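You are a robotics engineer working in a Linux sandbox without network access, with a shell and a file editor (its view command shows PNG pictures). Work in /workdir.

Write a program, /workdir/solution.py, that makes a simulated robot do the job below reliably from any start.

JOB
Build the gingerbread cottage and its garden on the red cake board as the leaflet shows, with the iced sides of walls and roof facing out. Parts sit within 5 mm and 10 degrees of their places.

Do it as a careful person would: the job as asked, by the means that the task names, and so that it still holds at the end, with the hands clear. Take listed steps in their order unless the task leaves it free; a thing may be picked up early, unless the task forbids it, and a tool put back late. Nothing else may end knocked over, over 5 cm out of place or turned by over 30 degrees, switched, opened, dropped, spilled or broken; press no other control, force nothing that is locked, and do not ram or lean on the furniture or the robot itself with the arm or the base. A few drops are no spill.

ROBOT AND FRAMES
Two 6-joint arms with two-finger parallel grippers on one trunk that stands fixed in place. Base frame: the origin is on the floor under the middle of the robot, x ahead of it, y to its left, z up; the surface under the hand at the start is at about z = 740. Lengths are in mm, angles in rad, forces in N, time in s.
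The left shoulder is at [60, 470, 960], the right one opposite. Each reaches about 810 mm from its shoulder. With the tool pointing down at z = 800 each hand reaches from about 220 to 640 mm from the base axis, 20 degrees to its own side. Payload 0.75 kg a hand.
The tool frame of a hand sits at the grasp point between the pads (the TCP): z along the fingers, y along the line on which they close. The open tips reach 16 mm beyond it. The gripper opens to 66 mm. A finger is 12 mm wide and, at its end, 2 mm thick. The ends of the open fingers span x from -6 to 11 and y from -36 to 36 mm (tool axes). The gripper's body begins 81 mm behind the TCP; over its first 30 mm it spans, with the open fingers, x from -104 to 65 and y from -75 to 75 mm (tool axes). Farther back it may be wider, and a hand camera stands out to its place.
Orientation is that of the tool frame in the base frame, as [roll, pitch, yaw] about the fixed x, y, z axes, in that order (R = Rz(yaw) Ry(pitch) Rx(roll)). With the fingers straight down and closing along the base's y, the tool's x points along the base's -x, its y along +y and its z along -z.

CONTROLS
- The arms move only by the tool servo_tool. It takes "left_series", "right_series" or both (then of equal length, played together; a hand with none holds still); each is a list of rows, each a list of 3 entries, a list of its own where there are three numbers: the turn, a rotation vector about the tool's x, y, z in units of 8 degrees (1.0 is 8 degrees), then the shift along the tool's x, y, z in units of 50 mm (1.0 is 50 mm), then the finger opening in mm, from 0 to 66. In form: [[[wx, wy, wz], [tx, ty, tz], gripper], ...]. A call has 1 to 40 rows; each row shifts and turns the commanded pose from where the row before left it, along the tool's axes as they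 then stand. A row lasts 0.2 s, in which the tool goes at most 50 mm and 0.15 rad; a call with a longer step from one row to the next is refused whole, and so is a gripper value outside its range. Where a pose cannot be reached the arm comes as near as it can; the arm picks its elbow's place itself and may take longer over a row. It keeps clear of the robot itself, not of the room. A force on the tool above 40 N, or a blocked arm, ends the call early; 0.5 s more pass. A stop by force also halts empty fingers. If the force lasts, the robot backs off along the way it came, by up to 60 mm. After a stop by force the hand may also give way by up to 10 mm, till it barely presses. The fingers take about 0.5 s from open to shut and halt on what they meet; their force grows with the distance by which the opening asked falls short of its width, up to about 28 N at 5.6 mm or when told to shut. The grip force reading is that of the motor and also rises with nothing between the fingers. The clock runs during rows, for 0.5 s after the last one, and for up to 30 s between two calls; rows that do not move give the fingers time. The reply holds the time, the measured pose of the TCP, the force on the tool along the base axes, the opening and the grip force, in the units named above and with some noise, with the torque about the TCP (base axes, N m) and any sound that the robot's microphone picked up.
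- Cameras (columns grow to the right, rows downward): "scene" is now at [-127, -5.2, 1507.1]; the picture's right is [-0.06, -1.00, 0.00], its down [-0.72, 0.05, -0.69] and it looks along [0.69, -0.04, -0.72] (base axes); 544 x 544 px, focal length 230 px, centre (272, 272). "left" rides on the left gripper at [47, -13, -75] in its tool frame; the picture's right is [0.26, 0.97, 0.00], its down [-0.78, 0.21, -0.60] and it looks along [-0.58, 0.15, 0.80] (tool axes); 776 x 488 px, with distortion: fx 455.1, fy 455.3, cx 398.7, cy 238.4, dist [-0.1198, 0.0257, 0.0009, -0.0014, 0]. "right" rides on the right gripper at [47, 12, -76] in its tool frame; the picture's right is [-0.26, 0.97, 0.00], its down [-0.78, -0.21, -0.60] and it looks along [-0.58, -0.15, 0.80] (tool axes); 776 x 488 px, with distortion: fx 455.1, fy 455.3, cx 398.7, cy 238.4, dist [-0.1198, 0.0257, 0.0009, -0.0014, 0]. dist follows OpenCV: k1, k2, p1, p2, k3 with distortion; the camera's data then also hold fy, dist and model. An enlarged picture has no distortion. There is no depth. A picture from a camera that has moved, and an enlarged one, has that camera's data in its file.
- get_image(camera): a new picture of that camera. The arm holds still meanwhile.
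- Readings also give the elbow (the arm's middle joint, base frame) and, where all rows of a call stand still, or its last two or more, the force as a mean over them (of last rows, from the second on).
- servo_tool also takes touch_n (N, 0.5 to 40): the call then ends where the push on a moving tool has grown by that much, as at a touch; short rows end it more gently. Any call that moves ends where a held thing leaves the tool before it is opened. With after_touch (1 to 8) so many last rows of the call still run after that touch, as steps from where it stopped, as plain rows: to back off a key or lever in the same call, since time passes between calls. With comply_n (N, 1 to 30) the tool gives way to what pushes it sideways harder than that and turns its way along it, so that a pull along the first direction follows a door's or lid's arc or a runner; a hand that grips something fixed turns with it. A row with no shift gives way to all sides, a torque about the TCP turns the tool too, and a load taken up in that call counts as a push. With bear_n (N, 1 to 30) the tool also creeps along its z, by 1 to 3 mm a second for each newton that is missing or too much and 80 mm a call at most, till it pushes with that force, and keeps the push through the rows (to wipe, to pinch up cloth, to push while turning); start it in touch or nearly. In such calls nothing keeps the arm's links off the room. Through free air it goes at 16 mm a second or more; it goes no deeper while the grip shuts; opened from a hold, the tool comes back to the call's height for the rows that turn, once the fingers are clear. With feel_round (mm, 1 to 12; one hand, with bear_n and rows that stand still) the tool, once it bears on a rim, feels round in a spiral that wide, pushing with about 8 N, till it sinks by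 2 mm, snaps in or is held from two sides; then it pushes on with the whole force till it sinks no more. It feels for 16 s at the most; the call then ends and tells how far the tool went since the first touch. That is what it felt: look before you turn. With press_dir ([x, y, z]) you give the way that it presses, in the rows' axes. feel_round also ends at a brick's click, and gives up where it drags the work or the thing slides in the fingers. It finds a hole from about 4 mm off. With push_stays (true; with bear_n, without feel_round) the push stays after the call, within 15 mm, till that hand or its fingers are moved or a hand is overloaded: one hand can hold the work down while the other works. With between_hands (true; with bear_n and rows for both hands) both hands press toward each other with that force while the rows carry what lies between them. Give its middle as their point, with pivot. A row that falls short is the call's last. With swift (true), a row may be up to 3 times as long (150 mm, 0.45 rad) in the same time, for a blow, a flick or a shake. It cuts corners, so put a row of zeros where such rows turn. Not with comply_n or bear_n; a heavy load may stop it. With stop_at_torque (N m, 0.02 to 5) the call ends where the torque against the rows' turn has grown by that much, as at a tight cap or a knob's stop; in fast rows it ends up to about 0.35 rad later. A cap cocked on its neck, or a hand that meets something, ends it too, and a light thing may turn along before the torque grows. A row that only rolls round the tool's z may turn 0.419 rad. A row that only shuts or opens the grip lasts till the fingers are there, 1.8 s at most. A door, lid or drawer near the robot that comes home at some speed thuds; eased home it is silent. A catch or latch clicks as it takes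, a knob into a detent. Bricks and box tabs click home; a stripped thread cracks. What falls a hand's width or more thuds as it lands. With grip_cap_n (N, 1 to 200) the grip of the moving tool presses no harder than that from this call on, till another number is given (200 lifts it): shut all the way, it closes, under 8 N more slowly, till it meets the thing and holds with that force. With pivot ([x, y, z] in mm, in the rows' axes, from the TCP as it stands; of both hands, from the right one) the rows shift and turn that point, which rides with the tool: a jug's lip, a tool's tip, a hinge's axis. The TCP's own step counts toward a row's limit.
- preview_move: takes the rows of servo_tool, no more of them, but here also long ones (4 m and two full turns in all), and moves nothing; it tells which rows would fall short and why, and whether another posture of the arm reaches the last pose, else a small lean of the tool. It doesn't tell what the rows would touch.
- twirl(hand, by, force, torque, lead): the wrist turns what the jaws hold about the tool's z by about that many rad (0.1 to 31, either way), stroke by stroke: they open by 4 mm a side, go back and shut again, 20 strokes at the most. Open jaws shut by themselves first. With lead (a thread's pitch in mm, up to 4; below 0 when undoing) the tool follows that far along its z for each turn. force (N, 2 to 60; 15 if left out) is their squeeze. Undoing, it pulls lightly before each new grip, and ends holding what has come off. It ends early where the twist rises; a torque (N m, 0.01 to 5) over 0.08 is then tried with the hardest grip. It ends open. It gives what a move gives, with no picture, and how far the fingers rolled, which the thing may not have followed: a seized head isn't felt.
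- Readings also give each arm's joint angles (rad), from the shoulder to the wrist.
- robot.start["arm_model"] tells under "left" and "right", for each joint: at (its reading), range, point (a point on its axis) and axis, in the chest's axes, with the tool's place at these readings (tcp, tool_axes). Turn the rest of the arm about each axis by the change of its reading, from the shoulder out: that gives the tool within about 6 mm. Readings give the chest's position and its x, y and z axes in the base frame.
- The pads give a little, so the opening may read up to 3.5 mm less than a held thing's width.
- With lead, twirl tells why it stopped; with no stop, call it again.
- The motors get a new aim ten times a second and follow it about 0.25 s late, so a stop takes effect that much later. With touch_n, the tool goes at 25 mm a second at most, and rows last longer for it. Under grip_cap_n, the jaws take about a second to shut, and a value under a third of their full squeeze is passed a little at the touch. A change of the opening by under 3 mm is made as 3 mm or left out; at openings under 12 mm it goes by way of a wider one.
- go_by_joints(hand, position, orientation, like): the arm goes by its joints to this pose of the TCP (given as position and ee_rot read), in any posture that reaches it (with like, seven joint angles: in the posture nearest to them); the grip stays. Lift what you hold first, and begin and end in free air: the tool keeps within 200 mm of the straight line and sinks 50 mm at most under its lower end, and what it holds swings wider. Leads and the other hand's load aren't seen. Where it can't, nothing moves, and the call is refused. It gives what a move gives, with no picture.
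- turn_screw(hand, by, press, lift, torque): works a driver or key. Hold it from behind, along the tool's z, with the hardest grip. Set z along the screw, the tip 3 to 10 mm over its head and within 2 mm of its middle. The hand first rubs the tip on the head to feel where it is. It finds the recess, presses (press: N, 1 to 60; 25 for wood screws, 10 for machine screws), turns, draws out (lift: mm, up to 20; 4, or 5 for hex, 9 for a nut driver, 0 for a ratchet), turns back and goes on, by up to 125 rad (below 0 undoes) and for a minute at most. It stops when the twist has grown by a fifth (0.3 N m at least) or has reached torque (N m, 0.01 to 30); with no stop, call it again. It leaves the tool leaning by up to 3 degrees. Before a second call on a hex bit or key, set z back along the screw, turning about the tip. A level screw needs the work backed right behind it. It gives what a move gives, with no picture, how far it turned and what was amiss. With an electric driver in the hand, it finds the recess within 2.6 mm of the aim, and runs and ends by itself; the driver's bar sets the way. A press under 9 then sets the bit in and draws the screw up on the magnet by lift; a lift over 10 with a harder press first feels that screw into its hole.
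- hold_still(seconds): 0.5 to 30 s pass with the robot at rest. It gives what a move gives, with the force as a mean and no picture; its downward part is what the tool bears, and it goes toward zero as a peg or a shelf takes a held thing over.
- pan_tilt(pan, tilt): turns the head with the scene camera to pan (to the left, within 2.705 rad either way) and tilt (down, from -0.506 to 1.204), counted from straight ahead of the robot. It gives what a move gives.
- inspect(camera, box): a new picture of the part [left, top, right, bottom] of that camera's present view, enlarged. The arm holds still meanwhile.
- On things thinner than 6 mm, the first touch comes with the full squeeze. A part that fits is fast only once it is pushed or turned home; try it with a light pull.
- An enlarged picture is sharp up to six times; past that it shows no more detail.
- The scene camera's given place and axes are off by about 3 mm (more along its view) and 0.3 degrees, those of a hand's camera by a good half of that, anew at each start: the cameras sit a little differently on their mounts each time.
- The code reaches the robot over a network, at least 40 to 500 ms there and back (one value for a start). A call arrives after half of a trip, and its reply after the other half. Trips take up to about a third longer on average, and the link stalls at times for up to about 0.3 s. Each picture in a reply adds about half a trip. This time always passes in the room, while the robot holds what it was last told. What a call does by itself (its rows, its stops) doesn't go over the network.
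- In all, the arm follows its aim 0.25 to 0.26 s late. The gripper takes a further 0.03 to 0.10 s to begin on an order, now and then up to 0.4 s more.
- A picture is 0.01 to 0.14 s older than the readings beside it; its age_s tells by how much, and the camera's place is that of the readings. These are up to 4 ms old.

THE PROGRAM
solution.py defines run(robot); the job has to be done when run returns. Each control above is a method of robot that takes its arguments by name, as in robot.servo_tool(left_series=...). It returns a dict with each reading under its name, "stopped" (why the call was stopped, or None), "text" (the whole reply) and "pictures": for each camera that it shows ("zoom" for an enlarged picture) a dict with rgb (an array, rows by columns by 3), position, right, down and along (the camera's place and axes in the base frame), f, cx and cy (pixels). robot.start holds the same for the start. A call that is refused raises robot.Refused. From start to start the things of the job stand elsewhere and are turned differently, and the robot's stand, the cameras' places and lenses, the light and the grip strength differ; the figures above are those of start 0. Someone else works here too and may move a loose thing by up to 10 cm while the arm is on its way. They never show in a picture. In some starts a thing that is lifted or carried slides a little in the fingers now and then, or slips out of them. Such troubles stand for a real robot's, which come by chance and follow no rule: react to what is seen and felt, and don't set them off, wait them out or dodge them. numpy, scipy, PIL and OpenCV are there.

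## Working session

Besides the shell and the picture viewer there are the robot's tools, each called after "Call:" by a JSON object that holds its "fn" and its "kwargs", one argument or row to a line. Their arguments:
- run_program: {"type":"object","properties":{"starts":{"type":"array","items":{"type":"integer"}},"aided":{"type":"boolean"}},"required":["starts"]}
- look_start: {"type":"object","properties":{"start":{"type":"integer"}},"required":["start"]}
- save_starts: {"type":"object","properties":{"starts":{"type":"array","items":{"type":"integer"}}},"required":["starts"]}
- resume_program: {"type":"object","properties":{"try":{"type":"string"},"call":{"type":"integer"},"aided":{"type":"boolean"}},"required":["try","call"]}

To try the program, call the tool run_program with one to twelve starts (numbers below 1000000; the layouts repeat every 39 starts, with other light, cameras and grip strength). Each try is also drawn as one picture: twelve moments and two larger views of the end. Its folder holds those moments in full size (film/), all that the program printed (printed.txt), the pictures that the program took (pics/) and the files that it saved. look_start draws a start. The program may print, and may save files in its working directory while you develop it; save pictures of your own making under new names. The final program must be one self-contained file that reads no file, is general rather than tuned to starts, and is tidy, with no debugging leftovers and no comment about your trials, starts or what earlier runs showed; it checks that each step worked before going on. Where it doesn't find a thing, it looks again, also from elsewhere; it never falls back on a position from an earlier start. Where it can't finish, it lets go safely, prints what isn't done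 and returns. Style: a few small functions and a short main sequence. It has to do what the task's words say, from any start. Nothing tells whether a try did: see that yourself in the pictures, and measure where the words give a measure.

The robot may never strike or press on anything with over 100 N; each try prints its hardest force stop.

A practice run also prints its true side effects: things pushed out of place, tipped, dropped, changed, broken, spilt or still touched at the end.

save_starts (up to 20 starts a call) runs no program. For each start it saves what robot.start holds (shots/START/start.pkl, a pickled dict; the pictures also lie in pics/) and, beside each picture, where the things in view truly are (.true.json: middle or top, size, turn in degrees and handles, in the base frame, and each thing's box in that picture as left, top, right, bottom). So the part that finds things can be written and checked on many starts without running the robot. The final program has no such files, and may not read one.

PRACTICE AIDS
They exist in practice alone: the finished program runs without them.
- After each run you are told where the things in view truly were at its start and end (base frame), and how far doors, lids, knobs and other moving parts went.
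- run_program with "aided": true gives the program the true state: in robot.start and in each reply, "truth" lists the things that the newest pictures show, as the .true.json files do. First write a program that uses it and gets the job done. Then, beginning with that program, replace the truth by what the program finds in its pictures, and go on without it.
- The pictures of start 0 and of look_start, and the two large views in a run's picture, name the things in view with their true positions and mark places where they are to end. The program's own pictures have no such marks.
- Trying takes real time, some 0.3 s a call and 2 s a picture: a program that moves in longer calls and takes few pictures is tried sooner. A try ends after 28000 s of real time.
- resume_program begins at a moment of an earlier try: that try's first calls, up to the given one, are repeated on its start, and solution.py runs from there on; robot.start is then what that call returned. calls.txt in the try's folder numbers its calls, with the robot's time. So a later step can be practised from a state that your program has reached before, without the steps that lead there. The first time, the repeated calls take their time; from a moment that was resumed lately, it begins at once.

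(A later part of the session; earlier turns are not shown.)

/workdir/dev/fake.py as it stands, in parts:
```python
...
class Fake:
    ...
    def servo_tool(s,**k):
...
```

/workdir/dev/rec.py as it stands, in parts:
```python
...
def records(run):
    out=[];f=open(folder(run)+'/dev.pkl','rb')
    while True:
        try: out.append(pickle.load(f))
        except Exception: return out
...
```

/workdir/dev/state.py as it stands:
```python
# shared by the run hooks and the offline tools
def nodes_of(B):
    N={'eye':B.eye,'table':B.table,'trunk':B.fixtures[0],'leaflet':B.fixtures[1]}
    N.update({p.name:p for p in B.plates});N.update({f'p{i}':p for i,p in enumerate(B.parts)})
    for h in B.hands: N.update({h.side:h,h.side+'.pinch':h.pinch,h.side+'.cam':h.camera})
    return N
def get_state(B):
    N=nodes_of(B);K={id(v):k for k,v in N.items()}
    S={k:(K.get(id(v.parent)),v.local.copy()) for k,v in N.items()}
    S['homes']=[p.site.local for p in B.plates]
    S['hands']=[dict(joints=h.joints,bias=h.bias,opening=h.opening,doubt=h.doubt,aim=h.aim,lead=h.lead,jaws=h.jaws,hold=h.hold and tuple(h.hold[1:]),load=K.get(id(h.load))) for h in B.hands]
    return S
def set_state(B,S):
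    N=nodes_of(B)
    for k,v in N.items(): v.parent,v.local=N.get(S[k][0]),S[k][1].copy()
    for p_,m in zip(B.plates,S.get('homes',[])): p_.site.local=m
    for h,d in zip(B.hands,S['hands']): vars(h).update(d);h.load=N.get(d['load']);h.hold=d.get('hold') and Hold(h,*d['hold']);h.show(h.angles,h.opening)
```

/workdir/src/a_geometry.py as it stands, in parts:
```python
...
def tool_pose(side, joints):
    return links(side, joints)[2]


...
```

View /workdir/runs/014_start5/film.png

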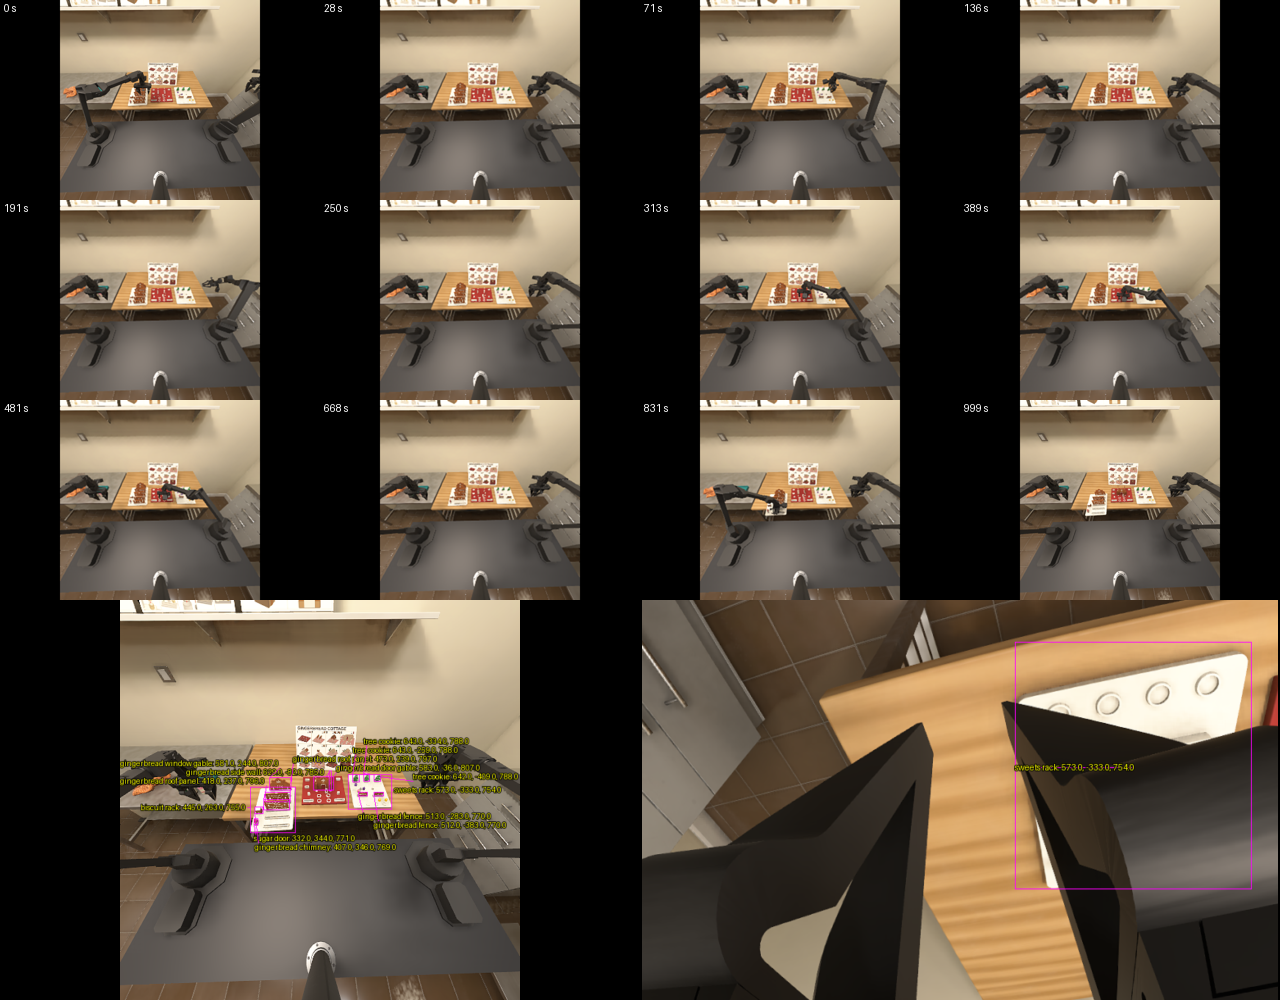

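```bash
cd /workdir && awk '/drag board/{c++} c==1' runs/014_start5/dev.log | cut -c1-190 | head -32; echo; awk '/drag rack/{c++} c==1' runs/014_start20/dev.log | cut -c1-190 | head -22; echo;  awk '/drag board/{c++} c==1' runs/014_start0/dev.log | cut -c1-190 | head -24; grep -h "plate .* off home" runs/014_start*/dev.log | grep -v "752" | awk '$3=="plate"' | grep -v "tray" | cut -c1-100 | awk 'NR%3==0' | head -30
```

```text
[66 183s] drag board
[69 204s]    travel right to [471.7 -51.1 823.4] z [ -0.   2. -10.] left [ -0.8 -10.7 -19.   -1.8   1.5  -0.6] q [  8.   9.  10.   1.  11. -25.] bias [-1.7  0.6 -1.1  2.   3.6  5.2] cpu 0.4
[71 204s]    fit board sup 0.82 agr 0.89 0.73 w1 cpu 0.2 moved [-0.2  0.   0.   0.   0.   0. ] right [-6.9  2.7  3.8  1.1  0.6  0.3] 
[72 208s]    steer right [  7.3  13.7 -17.3   0.7  -2.1   0.4] left [-1.7  0.4 -2.2 -0.4  0.1  0.3] calls 1
[76 213s]    home right left [-0.7  0.4  1.4 -0.6  0.   0. ] calls 5
[78 213s]    fit board sup 0.78 agr 0.90 0.68 w1 cpu 0.2 moved [ 0.1  0.  -0.  -0.   0.  -0. ] right [-0.2  0.3  0.3  0.2  0.1  0. ] 
[79 217s]    steer right [  0.8   3.  -23.4   0.4  -0.1  -0. ] left [ 2.1  0.7  5.6  0.2 -0.2 -0.2] calls 1
[83 223s]    home right left [ 3.   1.3  5.6  1.2 -0.5 -0.1] calls 5
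[85 223s]    fit board sup 0.82 agr 0.92 0.68 w1 cpu 0.2 moved [-0.  0.  0.  0.  0.  0.] right [-0.7  0.2 -0.3  0.   0.1  0.2] 
[89 230s]    home right left [ 2.4  1.2  5.3  1.8 -0.1  0.1] calls 4
[91 230s]    fit board sup 0.81 agr 0.90 0.68 w1 cpu 0.2 moved [-0.1 -0.1  0.   0.   0.  -0.1] right [-0.1 -0.   0.1 -0.   0.  -0. ] 
[95 237s]    home right left [ 2.4  1.1  5.2  2.3  0.5 -0. ] calls 4
[96 238s] !! ['stopped in row 1 (right hand): the force on the tool passed its limit at 40 N (the readings are from after the stop); the commanded pose is now the measured one']
[98 242s]    steer right [ -2.8 -18.2  29.2  -3.5   0.8  -0.7] left [ 0.1 -2.8 -5.5 -0.3  0.5 -0.3] calls 1
[98 242s] SETBACK drag stopped in row 1 (right hand): the force on the tool passed its limit at 40 N (the readings are from after the stop); the commanded pose is now the measured one
[99 250s]    travel right to [ 300. -470. 1010.] z [ -0.  -0. -10.] left [-0.4  2.3 -0.8  1.3 -0.7  0.5] q [ 0. -4. 21. -0. 13. -1.] bias [-1.5 -0.8  1.   3.7  2.8  4.3] cpu 0.4
[100 250s]    fit board sup 0.94 agr 0.91 w1 cpu 0.1 moved [-0.2 -0.2  0.  -0.   0.   0. ]  
[100 250s] plate board at [577.6 -40.3] off home [-0.4 -0.2  0.  -0.   0.   0. ]

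[185 359s] drag rack
[186 364s]    travel right to [ 300. -470. 1010.] z [ -0.  -0. -10.] left [ 0.7  2.3 -3.9  1.2  0.2  0.7] q [-0. -4. 21.  1. 14. -1.] bias [ 0.5  0.2 -0.4 -1.7  1.1  1.6] cpu 0.1
[188 371s]    travel left to [354.4 320.5 822.6] z [ -2.  -0. -10.] left [ 5.1 -6.   3.4 -1.1 -1.1 -0.5] q [  4.   3.  20.   1.   9. -10.] bias [-0.6 -0.7  1.   2.1 -0.8 -3. ] cpu 0.5
[190 371s]    fit rack sup 0.67 agr 0.82 0.86 w1 cpu 0.3 moved [-0.1 -0.1 -0.   0.   0.  -0.2] left [ 2.   0.9  0.1 -0.2 -0.2  0.2] 
[191 374s]    steer left [-12.8   4.6 -36.    1.3   1.3   0.2] left [-0.1  2.6 -0.1 -0.1  0.2  0.8] calls 1
[195 379s]    home left left [-0.9  1.1 -0.3 -0.2  0.2 -0.3] calls 5
[197 379s]    fit rack sup 0.66 agr 0.82 0.78 w1 cpu 0.2 moved [ 0.1 -0.   0.  -0.   0.  -0. ] left [-0.6  0.6  0.5  0.1 -0.2  0.1] 
[198 382s]    steer left [ -2.2  -2.2 -21.8   0.    0.    0.1] left [ 0.2  0.4  4.  -0.1 -0.3 -0. ] calls 1
[201 385s] !! ['stopped in row 2 (left hand): the force on the tool passed its limit at 40 N (the readings are from after the stop); the commanded pose is now the measured one']
[202 388s]    steer left [13.8 -5.1 53.5 -0.5 -1.  -0.8] left [-0.7  0.3 -1.5  0.2  0.2  0.1] calls 1
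[202 388s] SETBACK drag stopped in row 2 (left hand): the force on the tool passed its limit at 40 N (the readings are from after the stop); the commanded pose is now the measured one
[203 392s]    travel left to [ 300.  470. 1010.] z [ -0.  -0. -10.] left [-0.3 -2.  -2.2 -0.4 -0.2 -0.7] q [ 0. -4. 21. -0. 14.  0.] bias [-0.9 -0.9  1.2  2.  -1.1 -2.9] cpu 0.2
[204 392s]    fit rack sup 0.65 agr 0.87 w1 cpu 0.1 moved [0. 0. 0. 0. 0. 0.]  
[204 392s] plate rack at [473.2 361.8] off home [-0.   0.3  0.   0.   0.   0. ]

[68 196s] drag board
[71 218s]    travel right to [481.3 -83.6 823.8] z [  0.   0. -10.] left [ 4.2 -4.3 -2.4 -0.8 -0.5 -0.8] q [  7.   9.   9.   0.  13. -25.] bias [ 2.   2.1 -4.4 -2.6  3.7  5.2] cpu 0.4
[73 218s]    fit board sup 0.78 agr 0.88 0.71 w1 cpu 0.2 moved [ 0.4  0.3  0.  -0.   0.   0. ] right [ 12.8 -16.4  -0.4  -1.5   1.5   1. ] 
[74 221s]    steer right [-16.5  20.9 -30.2   2.4  -1.   -0.2] left [ 0.7 -1.1 -2.9 -0.4 -0.1  0.5] calls 1
[78 226s]    home right left [-0.1 -0.1 -0.5 -0.2  0.2  0.1] calls 5
[80 226s]    fit board sup 0.82 agr 0.89 0.77 w1 cpu 0.2 moved [-0. -0.  0.  0.  0.  0.] right [-0.9 -1.8  0.6 -0.3  0.5  0.1] 
[81 229s]    steer right [  1.    1.9 -22.2   0.5  -0.7  -0.1] left [-0.6 -0.7 -0.3 -0.3  0.1  0.2] calls 1
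[83 232s]    home right left [ 0.2  0.5  0.1 -0.  -0.1 -0.1] calls 3
[85 232s]    fit board sup 0.84 agr 0.87 0.73 w1 cpu 0.2 moved [-0.1  0.1 -0.  -0.   0.   0. ] right [-0.3 -0.1  0.6  0.   0.1  0.1] 
[86 235s]    shut right 43.7
[87 242s]    steer right [-156.4   -0.2   -0.     0.    -0.    -0. ] left [10.4 -5.4  2.4  0.2 -1.3 -0.8] calls 1
[88 244s]    steer right [ 8.  0.  0. -0.  0.  0.] left [-9.4 -0.2 -0.1 -0.8  1.2  0. ] calls 1
[88 244s] let_go right
[90 248s]    steer right [-0.4 -0.  55.  -0.  -0.  -0. ] left [-3.4  1.5 -1.5  0.  -0.2  0.4] calls 1
[91 256s]    travel right to [ 300. -470. 1010.] z [ -0.  -0. -10.] left [ 2.6  3.9  5.1  1.6 -0.9  0.8] q [-0. -5. 23.  1. 13. -1.] bias [-0.2  4.  -8.2 -2.6  8.3  1.8] cpu 0.3
[92 256s]    fit board sup 0.87 agr 0.82 w1 cpu 0.1 moved [ -5.7 -16.   -0.   -0.    0.   -0.7]  
[92 256s] plate board at [ 435.3 -105.4] off home [-152.8  -21.5   -0.    -0.     0.    -0.7]
[344 635s] plate rack at [439. 213.] off home [-138.6   -1.5    0.1   -0.1   -0.2   -0.7]
[1037 1708s] plate board at [442.4 -95.1] off home [-145.7  -11.2   -0.    -0.     0.1   -2.8]
[1094 1787s] plate rack at [439.4 213.1] off home [-138.2   -1.5    0.1    0.    -0.4   -0.5]
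[80 206s] plate board at [443.  -95.6] off home [-99.   -9.9  -0.   -0.    0.   -0.9]
[226 441s] plate rack at [437.7 212.7] off home [-102.3   10.3    0.     0.    -0.1    0.3]
[5 8s] plate rack at [428.2 313.7] off home [428.2 313.7 751.9   0.1  -0.    6. ]
[420 640s] plate board at [437.9  14.1] off home [ 0.3 -0.2  0.  -0.   0.1 -0. ]
[556 822s] plate rack at [427.  315.2] off home [-0.7  0.7  0.   0.1  0.1  0.1]
[823 1194s] plate board at [437.9  14.1] off home [ 0.2 -0.2 -0.  -0.1  0.  -0.1]
[5 8s] plate rack at [424.1 144.7] off home [424.1 144.7 751.8   0.    0.4   1.4]
[84 214s] plate board at [447.7  72.4] off home [-36.3   7.7  -0.   -0.    0.    1. ]
[239 447s] plate rack at [473.2 361.8] off home [ 0.   0.2  0.  -0.   0.1  0. ]
[289 525s] plate rack at [473.2 361.7] off home [ 0.1  0.2  0.  -0.   0.1  0.1]
[97 254s] plate board at [445.7 -93.7] off home [-36.3  -5.4   0.   -0.1   0.   -0.7]
[255 490s] plate rack at [442.7 200.7] off home [-29.1   3.5   0.1   0.1   0.2  -0.2]
[100 250s] plate board at [577.6 -40.3] off home [-0.4 -0.2  0.  -0.   0.   0. ]
[192 410s] plate board at [577.1 -41.4] off home [-0.9 -1.3  0.  -0.   0.1  0.3]
[332 668s] plate board at [577.  -42.3] off home [-1.  -2.2  0.1  0.   0.1  0.5]
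[5 8s] plate rack at [524.  247.5] off home [524.  247.5 751.9   0.1   0.1   0.2]
[172 306s] plate rack at [523.4 248.7] off home [-0.4  0.1  0.   0.   0.   0.1]
[532 798s] plate rack at [437.3 250.9] off home [-86.5   2.3   0.1   0.   -0.3  -0.4]
[678 990s] plate board at [448.3 -50.9] off home [-86.2 -13.9   0.   -0.1   0.1   0. ]
[892 1264s] plate rack at [436.8 251.5] off home [-87.    2.9   0.2   0.1  -0.4  -0.4]
[191 375s] plate rack at [520.9 322.9] off home [-0.4  0.4  0.   0.   0.1 -0. ]
[446 754s] plate rack at [442.2 322.5] off home [-79.2   0.    0.1  -0.1   0.1  -0.6]
[632 1037s] plate board at [449.1  31.9] off home [-81.5  12.4  -0.   -0.1   0.    1.7]
```

```bash
cd /workdir && awk '/===== 6/{c++} c==1; /===== 7/{exit}' runs/014_start3/dev.log | cut -c1-170 | head -60; grep -n "heard\|crack" runs/014_start3/calls.txt | head; tail -3 runs/014_start3/calls.txt | cut -c1-300; ls runs/014_start3
```

```text
[643 1046s] ===== 6 roof panel 118s [ 0.1 -1.3 -1.1  0.3 -0.3 -0.1]
[644 1046s]    fit chimney sup 0.42 agr 0.63 w2 cpu 0.2 moved [-1.7 -2.  -0.4  3.   0.6 -8.1]  est-true [-5.8 -6.   0.6] tilt 0
[644 1046s] plan chimney left cost 4.4 pad [ 0.  0. 25.] w 31 -> pad [-6.  0. 24.]  cpu 1.3
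[645 1057s]    travel right to [ 300. -470. 1010.] z [ -0.  -0. -10.] left [ 1.8 -1.1  3.1  0.3 -0.8 -1. ] q [ 0. -4. 21. -0. 14.  0.] bias [-1.5 -0.7  1.2  2.   0.1 -1.3
[645 1057s] pick_up chimney
[647 1063s]    travel left to [286.2 275.8 845. ] z [ -0.   0. -10.] left [-3.3 -2.6 -0.8 -0.5  0.1 -0.3] q [  7.   1.  22.  -0.   8. -11.] bias [-0.6 -0.1  0.1  2.1  0.5
[649 1063s]    fit chimney sup 0.86 agr 0.68 0.71 w1 cpu 0.2 moved [ 2.9  3.  -1.6 -2.1 -0.5  7.1] left [-0.7  1.  -0.3 -0.1  0.1  0.4] est-true [-2.9 -3.1 -1. ] tilt 0
[650 1066s]    steer left [  6.7   7.2 -33.4  -1.6  -0.6   7. ] left [-1.6  1.5  1.4 -0.1  0.3  0.3] calls 1
[651 1068s]    home left left [ 0.2 -0.4  0.7 -0.6 -0.2 -0.1] calls 2
[653 1068s]    fit chimney sup 0.80 agr 0.60 0.68 w1 cpu 0.2 moved [ 0.6  0.3 -1.1 -0.2 -0.2  0.2] left [ 0.5  0.2 -1.2 -0.1 -0.2 -0.5] est-true [-2.3 -2.7 -2.1] tilt 0
[654 1070s]    steer left [ -0.2   0.3 -22.6   0.4   0.1   0.8] left [ 1.7  0.   1.   0.1 -0.1 -0. ] calls 1
[655 1071s]    home left left [ 0.3 -0.4  0.1  0.   0.3  0.5] calls 2
[657 1071s]    fit chimney sup 0.70 agr 0.63 0.70 w1 cpu 0.2 moved [-0.1  0.1 -0.7  0.   0.6 -0.4] left [-0.1 -0.1 -0.2 -0.1 -0.2 -0.2] est-true [-2.4 -2.6 -2.8] tilt 0
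[658 1075s]    shut left 27.5
[659 1077s]    steer left [ 0.  0. 45.  0.  0.  0.] left [-1.5  1.5 -2.1  0.2  0.1  0.1] calls 1
[661 1077s]    fit chimney sup 0.54 agr 0.71 0.61 w1 cpu 0.1 moved [0.5 0.6 2.1 0.2 0.6 0.4] left [-0.1 -0.1  0.6 -0.   0.2  0.6] left.pinch [ 0.7  0.6 -1.4  0.5  0.2  0.
[661 1077s] plan chimney left cost 4.1 pad [ 0.6  0.7 23.6] w 31 -> pad [-6.  0. 24.]  cpu 0.9
[661 1077s] hand_over chimney
[662 1084s]    travel left to [372.9 -49.  859.6] z [ 8. -3. -5.] left [ 3.9  2.1 -0.1  0.3 -0.7  0.4] q [ 13.   7.  15. -16.   7.  -0.] bias [-0.7 -0.2  0.6  2.3 -0.1 -1
[664 1084s]    fit chimney sup 0.79 agr 0.91 0.82 w1 cpu 0.2 moved [ 4.1 -4.  -0.6 -0.5 -0.6  0.3] left [ 0.3 -0.7  3.  -0.3 -0.8  0.3] left.pinch [-2.1 -0.1  5.9  0.1 -0
[666 1090s]    travel right to [396.4 -91.4 917.3] z [ 0.  5. -9.] left [-2.4 -1.  -1.8 -1.3 -0.2  0.8] q [ 7.  4. 16.  5.  9. 10.] bias [-1.5 -0.7  1.2  2.   0.1 -1.3] c
[669 1090s]    fit chimney sup 0.78 agr 0.90 0.89 0.81 w1 cpu 0.4 moved [-1.   2.2  1.6 -1.1 -1.8  1.6] right [-4.9  7.9  4.5  0.8 -0.5 -0.3] left [ 0.2 -0.4  0.1  0.   0
[670 1094s]    steer right [  5.7  12.2 -29.   -0.7  -1.2   1.1] left [ 0.6  0.8 -5.  -0.1  0.7 -0.2] calls 1
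[672 1096s]    home right left [-0.4  0.2  0.4 -0.   0.1  0.3] calls 3
[675 1096s]    fit chimney sup 0.79 agr 0.87 0.89 0.81 w1 cpu 0.4 moved [-0.1  1.1 -0.  -0.5 -1.1 -0. ] right [-0.7 -0.3 -0.7 -0.1  0.1  0.1] left [ 0.4  0.2 -0.1  0.   0
[676 1100s]    steer right [  1.   11.6 -18.8  -0.4  -1.4  -0.4] left [-1.5 -2.  -0.7 -0.4  0.6  0.3] calls 1
[677 1101s]    home right left [ 0.3 -0.   0.1  0.1  0.2 -0.2] calls 2
[680 1101s]    fit chimney sup 0.81 agr 0.86 0.89 0.83 w1 cpu 0.4 moved [-0.1  0.5  0.1  0.5 -0.8  1.3] right [ 0.5  1.7  0.7  0.6 -0.3 -0.1] left [-0.3 -0.1  0.1  0.   0
[684 1107s]    home right left [-0.6 -0.9 -0.2 -0.7  0.3 -0. ] calls 4
[687 1107s]    fit chimney sup 0.80 agr 0.85 0.90 0.83 w1 cpu 0.4 moved [ 0.3  0.3  0.1  0.2 -0.5  0.2] right [-0.3 -1.1 -0.9 -0.4  0.2 -0. ] left [ 0.2  0.2 -0.1  0.   0
[688 1109s]    home right left [-0.3 -0.4  0.2 -0.8  0.9 -0.5] calls 1
[689 1112s]    shut right 22.4
[689 1112s] let_go left
[691 1116s]    steer left [-45.5  16.9  25.9  -0.    0.   -0. ] left [-0.8 -0.8  0.2 -0.2 -0.1 -0.1] calls 1
[693 1116s]    fit chimney sup 0.73 agr 0.82 0.86 w1 cpu 0.2 moved [ 2.   1.9 -5.9 -1.1 -2.4  1.9] right [-0.1 -0.1  0.2  0.1  0.1  0.1] right.pinch [-2.1 -0.4  6.5  0.4 
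[693 1116s] plan chimney right cost 0.0 pad [11.9  0.5 27.5] w 25   cpu 0.0
[694 1124s]    travel left to [ 300.  470. 1010.] z [ -0.  -0. -10.] left [-3.8 -2.3 -4.  -1.3 -0.1 -0.3] q [ 0. -4. 21. -0. 14.  0.] bias [-0.6 -0.2  0.2  2.3  0.6 -1.1]
[694 1124s] ease_in chimney right site
[695 1130s]    travel right to [ 489.1 -118.6  925.5] z [-0. 10. -2.] left [ 0.1  2.9  1.1  0.2 -0.2 -0.3] q [ 4.  7. 16. 16. 12. 10.] bias [-0.4 -1.2  1.5  2.7 -1.1 -0.8
[697 1138s]    travel left to [556.7 129.8 972.3] z [ -0. -10.   2.] left [-7.6 -7.4  0.6  0.4  0.1 -1.8] q [ 3.  9. 12. 19. 15. 11.] bias [-0.6 -0.2  0.2  2.3  0.6 -1.1]
[700 1138s]    fit chimney sup 0.58 agr 0.89 0.74 0.84 w2 cpu 0.8 moved [-0.4 -9.   3.3  1.4  1.5  2.3] left [-0.   0.6 -0.2 -0.   0.2  0.2] right [-1.4 -3.7 -1.6  0.4 -0
[700 1138s]       misfit h 44.8 max 45.5 aside 6.7
[701 1141s]    steer right [ -0.5   6.6 -20.3  -1.6  -1.5  -2.1] left [ 0.7 -0.1  1.4  0.1 -0.2  0.1] calls 1
[702 1142s]    home right left [-0.2 -0.5  0.3 -0.2 -0.   0.3] calls 2
[705 1142s]    fit chimney sup 0.59 agr 0.91 0.72 0.78 w1 cpu 0.4 moved [ 0.4 -1.6  0.4 -1.8  0.1  1.2] left [-0.2  0.4  0.5  0.1 -0.  -0. ] right [-0.1  0.3 -0.1  0.   0
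[705 1142s]       misfit h 24.7 max 25.2 aside 2.9
[706 1145s]    steer right [-0.8  1.8 -7.3  1.9 -0.  -1.5] left [-0.1  0.   0.2 -0.1 -0.2 -0. ] calls 1
[706 1145s]    home right left [ 0.  -0.   0.2 -0.1 -0.2 -0. ] calls 1
[709 1145s]    fit chimney sup 0.58 agr 0.89 0.71 0.80 w1 cpu 0.4 moved [-0.2  0.7 -0.5  0.9 -0.1 -0. ] left [-0.1  0.4  0.5  0.   0.   0. ] right [-0.3 -0.  -0.3  0.   0
[709 1145s]       misfit h 17.7 max 18.0 aside 1.1
[710 1149s]    steer right [  0.1  -0.8 -18.4  -0.9   0.3   0.1] left [ 1.6  0.   4.8  0.9  0.1 -0.4] calls 1
[713 1149s]    fit chimney sup 0.58 agr 0.86 0.73 0.77 w4 cpu 1.7 moved [ 0.   1.8 -0.1  2.2 -2.2  0.1] left [-0.8 -0.4  0.9  0.  -0.2  0.1] right [-0.4  0.1 -0.2 -0.2 -0
[713 1149s]       misfit h 4.1 max 5.3 aside 3.5
[714 1154s]    steer right [-1.  -1.5 -4.  -3.1  2.2  0.4] left [ 0.7 -0.6  1.4  0.  -0.3 -0.1] calls 1
[717 1154s]    fit chimney sup 0.50 agr 0.85 0.71 0.75 w1 cpu 1.6 moved [ 0.5 -0.2  1.1 -1.5 -0.2 -1.5] left [ 0.1 -0.1 -0.1 -0.   0.1  0. ] right [ 0.2  0.8  1.   0.   0
[717 1154s]       misfit h 1.9 max 2.3 aside 2.8
[717 1154s] let_go right
[719 1160s]    steer right [ -2.6 -52.6  15.7   0.   -0.    0. ] left [-1.1  0.9 -5.2 -0.2  0.5  0.2] calls 1
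[722 1160s]    fit chimney sup 0.64 agr 0.89 0.75 0.80 w1 cpu 0.4 moved [-1.8 -0.5  0.3  1.   0.2 -3.4] left [ 0.3  0.  -0.6  0.1 -0.   0. ] right [ 1.  -1.9 -0.9 -0.  -0
[723 1160s]    fit chimney sup 0.59 agr 0.89 w1 cpu 0.1 moved [-0.7  0.  -1.2 -0.7  3.9 -1. ]  est-true [-3.7 -3.9 -0.7] tilt 0
921 1470.8 s inspect
922 1473.4 s servo_tool
923 1480.5 s servo_tool
calls.txt
dev.log
dev.pkl
film
film.png
pics
printed.txt
solution.py
start.pkl
```

```bash
cd /workdir && cat > dev/forces.py <<'E'
# forces.py RUN n0 n1 [min]: force readings and the aim's offset from the reading
from rec import *
recs=[r for r in records(sys.argv[1]) if r['kind']=='call' and int(sys.argv[2])<=r['n']<=int(sys.argv[3])];least=float(sys.argv[4]) if len(sys.argv)>4 else 0
for r in recs:
    o=[];big=0
    for k,s in enumerate(('left','right')):
        if s[0] in r['side']:
            d=tool_pose(s,r['aims'][k]-r['ways'][k])[:3,3]-r['r'][s+'_position'];f=np.array(r['r'][s+'_ft_force']);big=max(big,norm(f))
            o.append(f"{s} F {f} T {np.array(r['r'][s+'_ft_torque'])} off {d} open {r['r'][s+'_opening']} grip {r['r'][s+'_grip_force']}")
    extra={k:v for k,v in r['r'].items() if not k.startswith(('left','right','chest','head')) and k not in('t','stopped')}
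    if big>=least or extra: print(r['n'],f"{r['t']:.0f}s",*o,extra or '')
E
cd dev; python forces.py 014_start3 655 722 | cut -c1-150
```

```text
655 1071s left F [-0.7  0.6  2.4] T [0.1 0.  0. ] off [ 0.   3.6 -1. ] open 46.6 grip 0.0 
658 1075s left F [ 1.2 -1.1  1.9] T [0.1 0.1 0. ] off [ 0.6  3.9 -0.1] open 27.5 grip 15.9 
659 1077s left F [-0.9  0.  -3.2] T [-0.1 -0.   0. ] off [2.4 2.8 1.8] open 27.5 grip 16.1 
662 1084s left F [-1.2  6.5  2.4] T [-0.   0.1 -0.1] off [ 0.  -1.7  5.8] open 27.5 grip 15.9 
665 1086s right F [ 1.7 -0.1 -0.4] T [ 0.  -0.1  0. ] off [ 1.6 -1.2  1. ] open 41.1 grip 0.0 
666 1090s right F [-5.4 -3.7  0.6] T [-0.1 -0.   0.1] off [2.4 2.2 0.5] open 41.1 grip 0.1 
670 1094s right F [-5.2 -3.5  0.6] T [-0.1  0.1 -0. ] off [2.  1.3 5.5] open 41.1 grip 0.0 
671 1095s right F [ 3.8  2.8 -2.1] T [ 0.  -0.1 -0. ] off [0.6 0.2 4.4] open 41.1 grip 0.0 
672 1096s right F [ 3.1  3.5 -2. ] T [ 0.1 -0.  -0.1] off [ 1.  -0.1  4.4] open 41.1 grip 0.1 
676 1100s right F [-3.7 -5.4  1.4] T [-0.   0.1  0.1] off [2.6 2.1 5.1] open 41.1 grip 0.1 
677 1101s right F [ 1.3  0.5 -0.7] T [-0.1  0.1  0. ] off [2.4 1.8 5.3] open 41.1 grip 0.1 
681 1104s right F [ 2.4  1.1 -1.5] T [ 0.1  0.1 -0.1] off [0.6 1.2 4.9] open 41.1 grip 0.0 
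682 1105s right F [1.9 1.9 0. ] T [-0.  -0.1 -0.1] off [1.4 0.  4. ] open 41.1 grip 0.0 
683 1106s right F [-1.4 -0.5 -1. ] T [ 0.1 -0.   0. ] off [1.4 0.9 4.6] open 41.1 grip 0.0 
684 1107s right F [-1.6 -2.1 -0.5] T [ 0.  -0.1 -0. ] off [1.5 1.6 4.8] open 41.1 grip 0.1 
688 1109s right F [-1.1 -1.8 -0.7] T [-0.1  0.1  0. ] off [1.9 1.7 5. ] open 41.1 grip 0.0 
689 1112s right F [-0.4  0.5  0.3] T [ 0.1 -0.1 -0.2] off [0.2 1.8 4.4] open 22.4 grip 16.1 
690 1113s left F [-0.3  1.2  0.1] T [-0.1  0.  -0. ] off [-2.1 -0.9  5.7] open 46.9 grip 0.5 
691 1116s left F [ 2.  -6.5 -1.8] T [ 0.   0.  -0.1] off [-1.2  0.5  5. ] open 46.9 grip 0.1 
694 1124s left F [-4.3 -0.8 -2.4] T [-0.  -0.1 -0. ] off [2.2 1.6 5.5] open 46.9 grip 0.1 
695 1130s right F [-0.7  0.4  0.7] T [-0.1  0.  -0.1] off [ 1.4 -2.9  3.1] open 20.7 grip 16.6 
696 1131s left F [-2.5  0.4 -1.8] T [-0.   0.  -0.1] off [1.2 1.3 4.3] open 66.0 grip 0.0 
697 1138s left F [-7.7  2.   2.5] T [ 0.1 -0.   0.1] off [1.  0.4 2.5] open 66.0 grip 0.0 
701 1141s right F [0.6 0.6 1.7] T [-0.   0.1  0.1] off [ 1.3 -2.2  3.2] open 20.7 grip 15.8 
702 1142s right F [ 0.4  0.1 -1.1] T [ 0.1 -0.   0. ] off [ 1.5 -2.   3.6] open 20.7 grip 16.1 
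706 1145s right F [-0.6  0.   1.3] T [-0.1  0.1 -0.1] off [ 1.7 -2.   3.3] open 20.7 grip 16.1 
710 1149s right F [-4.  -0.6  1.7] T [0.1 0.1 0. ] off [ 0.3 -2.1 -1.5] open 20.7 grip 15.6 
714 1154s right F [-1.5 -0.8  1.2] T [ 0.1 -0.1  0. ] off [-0.3 -1.7 -2.9] open 20.7 grip 16.2 
718 1158s right F [-0.9 -1.  -1.6] T [ 0.1 -0.   0. ] off [ 0.1 -2.  -2. ] open 40.8 grip 0.0 
719 1160s right F [ 6.2  3.6 -3.9] T [-0.   0.  -0.1] off [ 1.1 -2.8  3.3] open 40.8 grip 0.0 
```

```bash
cd /workdir && python dev/rec.py 014_start3 raw 3 0.55 657:1 661:1 664:1 687:1 687:2 693:1 700:2 713:2 722:2 && grep -rh "broken" runs/*/printed.txt runs/*/*.txt 2>/dev/null | head -5; grep -n -i "sound\|crack\|heard" -r runs/01*/dev.log | head -5
```

```text
(no output)
```

View /workdir/tmp/a.png

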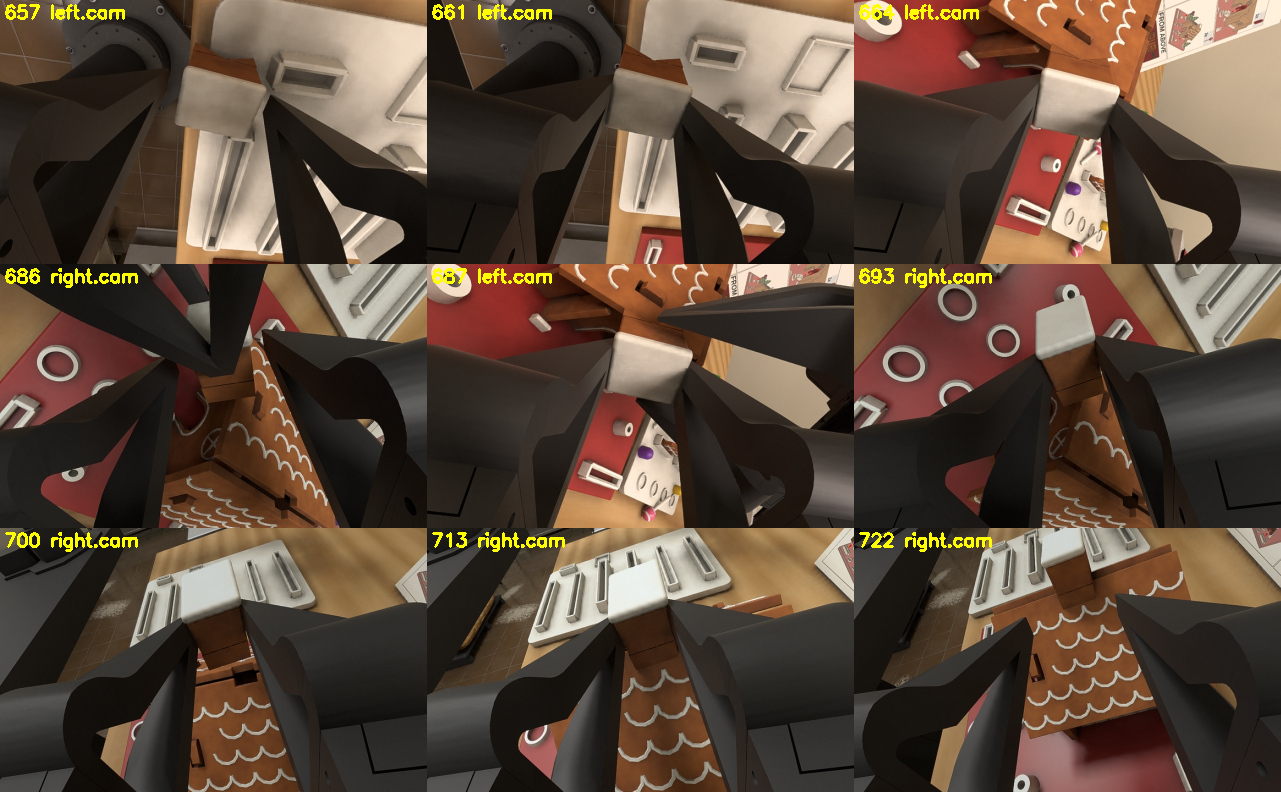

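```bash
cd /workdir && grep -h "plan chimney" runs/014_start*/dev.log | cut -c1-100; cat dev/e3.py | head -40; cp solution.py tmp/sol014.py; echo "def run(robot):
    print(robot.start['text'])" > solution.py
```

```text
[888 1473s] plan chimney left cost 0.7 pad [-6.  0. 24.] w 25   cpu 1.4
[907 1512s] plan chimney left cost 0.3 pad [-5.5 -0.2 22. ] w 25   cpu 0.0
[605 1011s] plan chimney left cost 0.3 pad [-6.  0. 24.] w 25   cpu 1.1
[622 1045s] plan chimney left cost 0.2 pad [-6.4  0.7 20.8] w 25   cpu 0.0
[558 822s] plan chimney left cost 0.2 pad [ 0.  0. 20.] w 31   cpu 1.2
[579 848s] plan chimney left cost 0.0 pad [-0.6  2.6 19.9] w 31   cpu 0.0
[614 891s] plan chimney left cost 0.7 pad [ 0.4 -0.1 21.7] w 31   cpu 0.0
[640 924s] plan chimney left cost 0.0 pad [ 0.7  2.  22.2] w 31   cpu 0.0
[663 1104s] plan chimney left cost 0.3 pad [ 0.  0. 25.] w 25   cpu 1.1
[679 1137s] plan chimney left cost 0.2 pad [-2.8 -0.2 24.3] w 25   cpu 0.0
[644 1046s] plan chimney left cost 4.4 pad [ 0.  0. 25.] w 31 -> pad [-6.  0. 24.]  cpu 1.3
[661 1077s] plan chimney left cost 4.1 pad [ 0.6  0.7 23.6] w 31 -> pad [-6.  0. 24.]  cpu 0.9
[693 1116s] plan chimney right cost 0.0 pad [11.9  0.5 27.5] w 25   cpu 0.0
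[681 990s] plan chimney left cost 0.2 pad [ 0.  0. 25.] w 25   cpu 1.0
[700 1015s] plan chimney left cost 0.1 pad [-1.3  0.4 23.2] w 25   cpu 0.0
[575 946s] plan chimney left cost 0.1 pad [ 0.  0. 20.] w 31   cpu 1.1
[594 972s] plan chimney left cost 0.0 pad [ 1.   2.2 22.7] w 31   cpu 0.0
def look(pos,at,up=(0,0,1),h='right',cam=None):
    a=np.array(at,float)-pos;a/=np.linalg.norm(a);d=np.array(up,float)-a*(a@np.array(up,float));d/=np.linalg.norm(d);r=np.cross(d,a)
    return T(np.array([r,d,a]).T,pos)@np.linalg.inv(cam)
def run(robot):
    b=Bot(robot);b.scene=robot.start['pictures']['scene']
    p=robot.start['pictures']['right'];cam=np.linalg.inv(pose(robot.start,'right'))@T(np.array([p['right'],p['down'],p['along']]).T,p['position'])
    b.go('left',T(Rz(90)@DOWN,[290,380,950]),g=30)
    for tag,(x,y,z),R in [('b0',(433,15,900),DOWN),('b1',(400,-40,820),DOWN),('b2',(500,-40,820),DOWN),('b3',(470,20,815),Rz(90)@DOWN),('b4',(360,-40,810),Rz(60)@DOWN),('b5',(400,-30,830),Rz(30)@Ry(-35)@DOWN),('t0',(380,-250,850),DOWN),('t1',(440,-170,840),DOWN),('t2',(290,-155,820),DOWN)]:
        B=T(R,[x,y,z]);A=b.cmd['right'].copy();A[2,3]=max(A[2,3],870)
        b.go('right',A);A=B.copy();A[2,3]=max(z,870);b.go('right',A);b.go('right',B,tag=tag)
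        b.pic('right',[0,0,776,488],tag);b.pic('right',[230,40,560,250],tag)
    b.go('right',T(DOWN,[300,-300,950]))
    b.go('right',T(DOWN,[300,-480,1000]))
    for x,y in((470,15),(360,60),(360,-40),(500,-60),(500,90)): b.zoom([x,y,755],60,'board')
    items=[('left',290,280,808,90,(330,560)),('left',344,280,808,90,(400,560)),('left',398,280,836,90,(500,560)),('left',452,280,836,90,(330,560)),('left',506,280,852,90,(420,560)),('left',560,280,852,90,(500,560)),('left',315,390,792,0,(300,480)),('left',390,390,785,90,(400,480)),('right',365,-225,788,90,(330,-450)),('right',495,-275,816,90,(400,-450))]
    for h,x,y,z,yaw,dump in items:
        R=Rz(yaw)@DOWN
        b.go(h,T(R,[x,y,940]),g=(44 if z==785 else 30));b.go(h,T(R,[x,y,z]),step=20,tag='pick')
        if z in (852,785): b.pic(h,[0,0,776,488])
        b.go(h,b.cmd[h],g=0,hold=1);b.go(h,T(R,[x,y,z+30]),step=10);b.go(h,T(R,[x,y,990]))
        S=Ry(30)@Rz(90)@DOWN
        P=np.array([300,120 if h=='left' else -120,1000.])
        b.go(h,T(S,P),tag='show')
        b.zoom(P+S[:,2]*(40 if z>800 else 15),95 if z>800 and h=='left' else 55,'show')
        print(b.last['truth'] and [t for t in LOG[-1]['r']['truth'] if t['centre'][2]>880])
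        if z==785:
            b.go(h,T(Ry(30)@DOWN,P));b.zoom(P+S[:,2]*15,55,'show')
        b.go(h,T(R,[dump[0],dump[1]-(80 if h=='left' else 0),990]))
        b.go(h,T(Ry(0)@R,[dump[0],dump[1]-(80 if h=='left' else 0),z+10]))
        b.go(h,b.cmd[h],g=40,hold=1)
        b.shift(h,[0,0,940-z-10])
    b.go('left',T(DOWN,[300,480,1000]));b.go('right',T(DOWN,[300,-480,1000]))
    b.zoom([430,300,760],200,'rack');b.zoom([340,330,760],90,'rack');b.zoom([500,280,760],100,'rack');b.zoom([420,-270,760],180,'tray');b.zoom([600,0,800],280,'leaflet')
    save()
```

Call:
{"fn": "resume_program", "kwargs": {
  "try": "014_start3",
  "call": 689,
  "aided": true
}}

```text
start 3: the program ran to its end; ended at 1112 s after 0 calls; force stops 0; side effects: cottage chimney broken; cottage chimney is still touched; picture: runs/015_start3/film.png
truly, at the start (base frame, mm): gingerbread side wall middle [340.0, 180.0, 785.0], turned -90.0 degrees; gingerbread side wall middle [394.0, 180.0, 785.0], turned -90.0 degrees; gingerbread door gable middle [556.0, 180.0, 807.0], turned -90.0 degrees; gingerbread window gable middle [610.0, 180.0, 807.0], turned -90.0 degrees; sugar door middle [365.0, 290.0, 773.0], turned 0.0 degrees; gingerbread roof panel middle [448.0, 180.0, 798.0], turned -90.0 degrees; gingerbread roof panel middle [502.0, 180.0, 798.0], turned -90.0 degrees; gingerbread chimney middle [320.0, 282.0, 771.0], turned -6.0 degrees; tree cookie middle [553.0, -298.0, 788.0], turned -92.0 degrees; tree cookie middle [550.0, -373.0, 788.0], turned -92.0 degrees; tree cookie middle [547.0, -448.0, 788.0], turned -92.0 degrees; lollipop middle [458.0, -283.0, 759.0], turned 60.0 degrees; lollipop middle [334.0, -370.0, 757.0], turned -125.0 degrees;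 gingerbread fence middle [422.0, -318.0, 770.0], turned -92.0 degrees; gingerbread fence middle [418.0, -418.0, 770.0], turned -92.0 degrees; gumdrop middle [393.0, -259.0, 762.0], turned 133.0 degrees
truly, at the end (base frame, mm): gingerbread side wall middle [491.0, -47.0, 785.0], turned -179.0 degrees; gingerbread side wall middle [492.0, -137.0, 785.0], turned 1.0 degrees; gingerbread door gable middle [446.0, -91.0, 807.0], turned -89.0 degrees; gingerbread window gable middle [537.0, -91.0, 807.0], turned 91.0 degrees; sugar door middle [422.0, -112.0, 773.0], turned 0.0 degrees; gingerbread roof panel middle [491.0, -53.0, 834.0], turned 180.0 degrees; gingerbread roof panel middle [491.0, -129.0, 835.0], turned 0.0 degrees; gingerbread chimney middle [399.0, -48.0, 857.0], turned -72.0 degrees; tree cookie middle [553.0, -298.0, 788.0], turned -92.0 degrees; tree cookie middle [550.0, -373.0, 788.0], turned -92.0 degrees; tree cookie middle [547.0, -448.0, 788.0], turned -92.0 degrees; lollipop middle [458.0, -283.0, 759.0], turned 60.0 degrees; lollipop middle [334.0, -370.0, 757.0], turned -125.0 degrees; gingerbread fence middle [422.0, -318.0, 770.0], turned -92.0 degrees; gingerbread fence middle [418.0, -418.0, 770.0], turned -92.0 degrees; iced cake board middle [446.0, -93.0, 754.0], turned -90.0 degrees
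t: 1111.7
left_position: [374.5, -57.1, 865.4]
left_ee_rot: [2.096, -0.443, 0.936]
left_ft_force: [-1.2, 2.2, 1.5]
left_mean force: [-0.39, 1.54, 1.43]
left_ft_torque: [-0.15, -0.06, 0.14]
left_opening: 26.9
left_grip_force: 15.9
left_joint angles: [1.255, 0.742, 0.0, 1.492, -1.571, 0.745, -0.016]
left_elbow: [137.0, 235.1, 1141.1]
right_position: [397.6, -60.6, 867.2]
right_ee_rot: [2.698, -0.173, 2.726]
right_ft_force: [0.7, 0.7, -0.6]
right_mean force: [-0.58, -0.94, -0.07]
right_ft_torque: [0.05, -0.08, -0.18]
right_opening: 22.4
right_grip_force: 15.4
right_joint angles: [0.764, 0.511, 0.0, 1.576, 0.469, 0.749, 0.922]
right_elbow: [203.0, -332.0, 1193.0]
right joints allow a turn about the tool's z of: [2.094, -3.84]
chest position: [0.1, -0.1, 960.2]
chest axes: [[1.0, 0.0, 0.0], [0.0, 1.0, 0.0], [0.0, 0.0, 1.0]]
head pan, tilt: [-0.005, 0.916]
```

```bash
cd /workdir; echo "def run(robot):
    pass" > solution.py
```

```text
(no output)
```

Call:
{"fn": "resume_program", "kwargs": {
  "try": "014_start3",
  "call": 688
}}

```text
start 3: the program ran to its end; ended at 1109 s after 0 calls; force stops 0; side effects: cottage chimney is still touched; picture: runs/016_start3/film.png
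truly, at the start (base frame, mm): gingerbread side wall middle [340.0, 180.0, 785.0], turned -90.0 degrees; gingerbread side wall middle [394.0, 180.0, 785.0], turned -90.0 degrees; gingerbread door gable middle [556.0, 180.0, 807.0], turned -90.0 degrees; gingerbread window gable middle [610.0, 180.0, 807.0], turned -90.0 degrees; sugar door middle [365.0, 290.0, 773.0], turned 0.0 degrees; gingerbread roof panel middle [448.0, 180.0, 798.0], turned -90.0 degrees; gingerbread roof panel middle [502.0, 180.0, 798.0], turned -90.0 degrees; gingerbread chimney middle [320.0, 282.0, 771.0], turned -6.0 degrees; tree cookie middle [553.0, -298.0, 788.0], turned -92.0 degrees; tree cookie middle [550.0, -373.0, 788.0], turned -92.0 degrees; tree cookie middle [547.0, -448.0, 788.0], turned -92.0 degrees; lollipop middle [458.0, -283.0, 759.0], turned 60.0 degrees; lollipop middle [334.0, -370.0, 757.0], turned -125.0 degrees; gingerbread fence middle [422.0, -318.0, 770.0], turned -92.0 degrees; gingerbread fence middle [418.0, -418.0, 770.0], turned -92.0 degrees; gumdrop middle [393.0, -259.0, 762.0], turned 133.0 degrees
truly, at the end (base frame, mm): gingerbread side wall middle [491.0, -47.0, 785.0], turned -179.0 degrees; gingerbread side wall middle [492.0, -137.0, 785.0], turned 1.0 degrees; gingerbread door gable middle [446.0, -91.0, 807.0], turned -89.0 degrees; gingerbread window gable middle [537.0, -91.0, 807.0], turned 91.0 degrees; sugar door middle [422.0, -112.0, 773.0], turned 0.0 degrees; gingerbread roof panel middle [491.0, -53.0, 834.0], turned 180.0 degrees; gingerbread roof panel middle [491.0, -129.0, 835.0], turned 0.0 degrees; gingerbread chimney middle [397.0, -49.0, 856.0], turned -71.0 degrees; tree cookie middle [553.0, -298.0, 788.0],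 turned -92.0 degrees; tree cookie middle [550.0, -373.0, 788.0], turned -92.0 degrees; tree cookie middle [547.0, -448.0, 788.0], turned -92.0 degrees; lollipop middle [458.0, -283.0, 759.0], turned 60.0 degrees; lollipop middle [334.0, -370.0, 757.0], turned -125.0 degrees; gingerbread fence middle [422.0, -318.0, 770.0], turned -92.0 degrees; gingerbread fence middle [418.0, -418.0, 770.0], turned -92.0 degrees; iced cake board middle [446.0, -93.0, 754.0], turned -90.0 degrees
```

```bash
cd /workdir && cat > solution.py <<'E'
def run(robot):
    Z=[[0,0,0],[0,0,0],0]
    def go(side,cap,n=6,g=0):
        r=robot.servo_tool(**{side+'_series':[[[0,0,0],[0,0,0],g]]*n},grip_cap_n=cap);print(side,cap,[r[k] for k in('left_opening','left_grip_force','right_opening','right_grip_force')],r['stopped'])
    go('left',11,2);go('right',11);go('left',11,2,47);go('right',18,2)
E
```

```text
(no output)
```

Call:
{"fn": "resume_program", "kwargs": {
  "try": "014_start3",
  "call": 688
}}

```text
start 3: the program ran to its end; ended at 1116 s after 4 calls; force stops 0; side effects: cottage chimney is still touched; picture: runs/017_start3/film.png
truly, at the start (base frame, mm): gingerbread side wall middle [340.0, 180.0, 785.0], turned -90.0 degrees; gingerbread side wall middle [394.0, 180.0, 785.0], turned -90.0 degrees; gingerbread door gable middle [556.0, 180.0, 807.0], turned -90.0 degrees; gingerbread window gable middle [610.0, 180.0, 807.0], turned -90.0 degrees; sugar door middle [365.0, 290.0, 773.0], turned 0.0 degrees; gingerbread roof panel middle [448.0, 180.0, 798.0], turned -90.0 degrees; gingerbread roof panel middle [502.0, 180.0, 798.0], turned -90.0 degrees; gingerbread chimney middle [320.0, 282.0, 771.0], turned -6.0 degrees; tree cookie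 middle [553.0, -298.0, 788.0], turned -92.0 degrees; tree cookie middle [550.0, -373.0, 788.0], turned -92.0 degrees; tree cookie middle [547.0, -448.0, 788.0], turned -92.0 degrees; lollipop middle [458.0, -283.0, 759.0], turned 60.0 degrees; lollipop middle [334.0, -370.0, 757.0], turned -125.0 degrees; gingerbread fence middle [422.0, -318.0, 770.0], turned -92.0 degrees; gingerbread fence middle [418.0, -418.0, 770.0], turned -92.0 degrees; gumdrop middle [393.0, -259.0, 762.0], turned 133.0 degrees
truly, at the end (base frame, mm): gingerbread side wall middle [491.0, -47.0, 785.0], turned -179.0 degrees; gingerbread side wall middle [492.0, -137.0, 785.0], turned 1.0 degrees; gingerbread door gable middle [446.0, -91.0, 807.0], turned -89.0 degrees; gingerbread window gable middle [537.0, -91.0, 807.0], turned 91.0 degrees; gingerbread roof panel middle [491.0, -53.0, 834.0], turned 180.0 degrees; gingerbread roof panel middle [491.0, -129.0, 835.0], turned 0.0 degrees; gingerbread chimney middle [398.0, -48.0, 856.0], turned -69.0 degrees; tree cookie middle [553.0, -298.0, 788.0], turned -92.0 degrees; tree cookie middle [550.0, -373.0, 788.0], turned -92.0 degrees; tree cookie middle [547.0, -448.0, 788.0], turned -92.0 degrees; lollipop middle [458.0, -283.0, 759.0], turned 60.0 degrees; lollipop middle [334.0, -370.0, 757.0], turned -125.0 degrees; gingerbread fence middle [422.0, -318.0, 770.0], turned -92.0 degrees; gingerbread fence middle [418.0, -418.0, 770.0], turned -92.0 degrees; gumdrop middle [393.0, -259.0, 762.0], turned 133.0 degrees; gumdrop middle [374.0, -438.0, 762.0], turned -118.0 degrees
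left 11 [27.9, 10.8, 41.1, 0.0] None
right 11 [27.9, 11.0, 24.1, 9.1] None
left 11 [46.9, 0.2, 22.4, 8.9] None
right 18 [46.9, 0.8, 21.8, 15.5] None
```

```bash
cd /workdir && sed -i "s/    go('left',11,2);go.*/    go('left',25,4);go('left',14,2);go('right',14)/" solution.py
```

```text
(no output)
```

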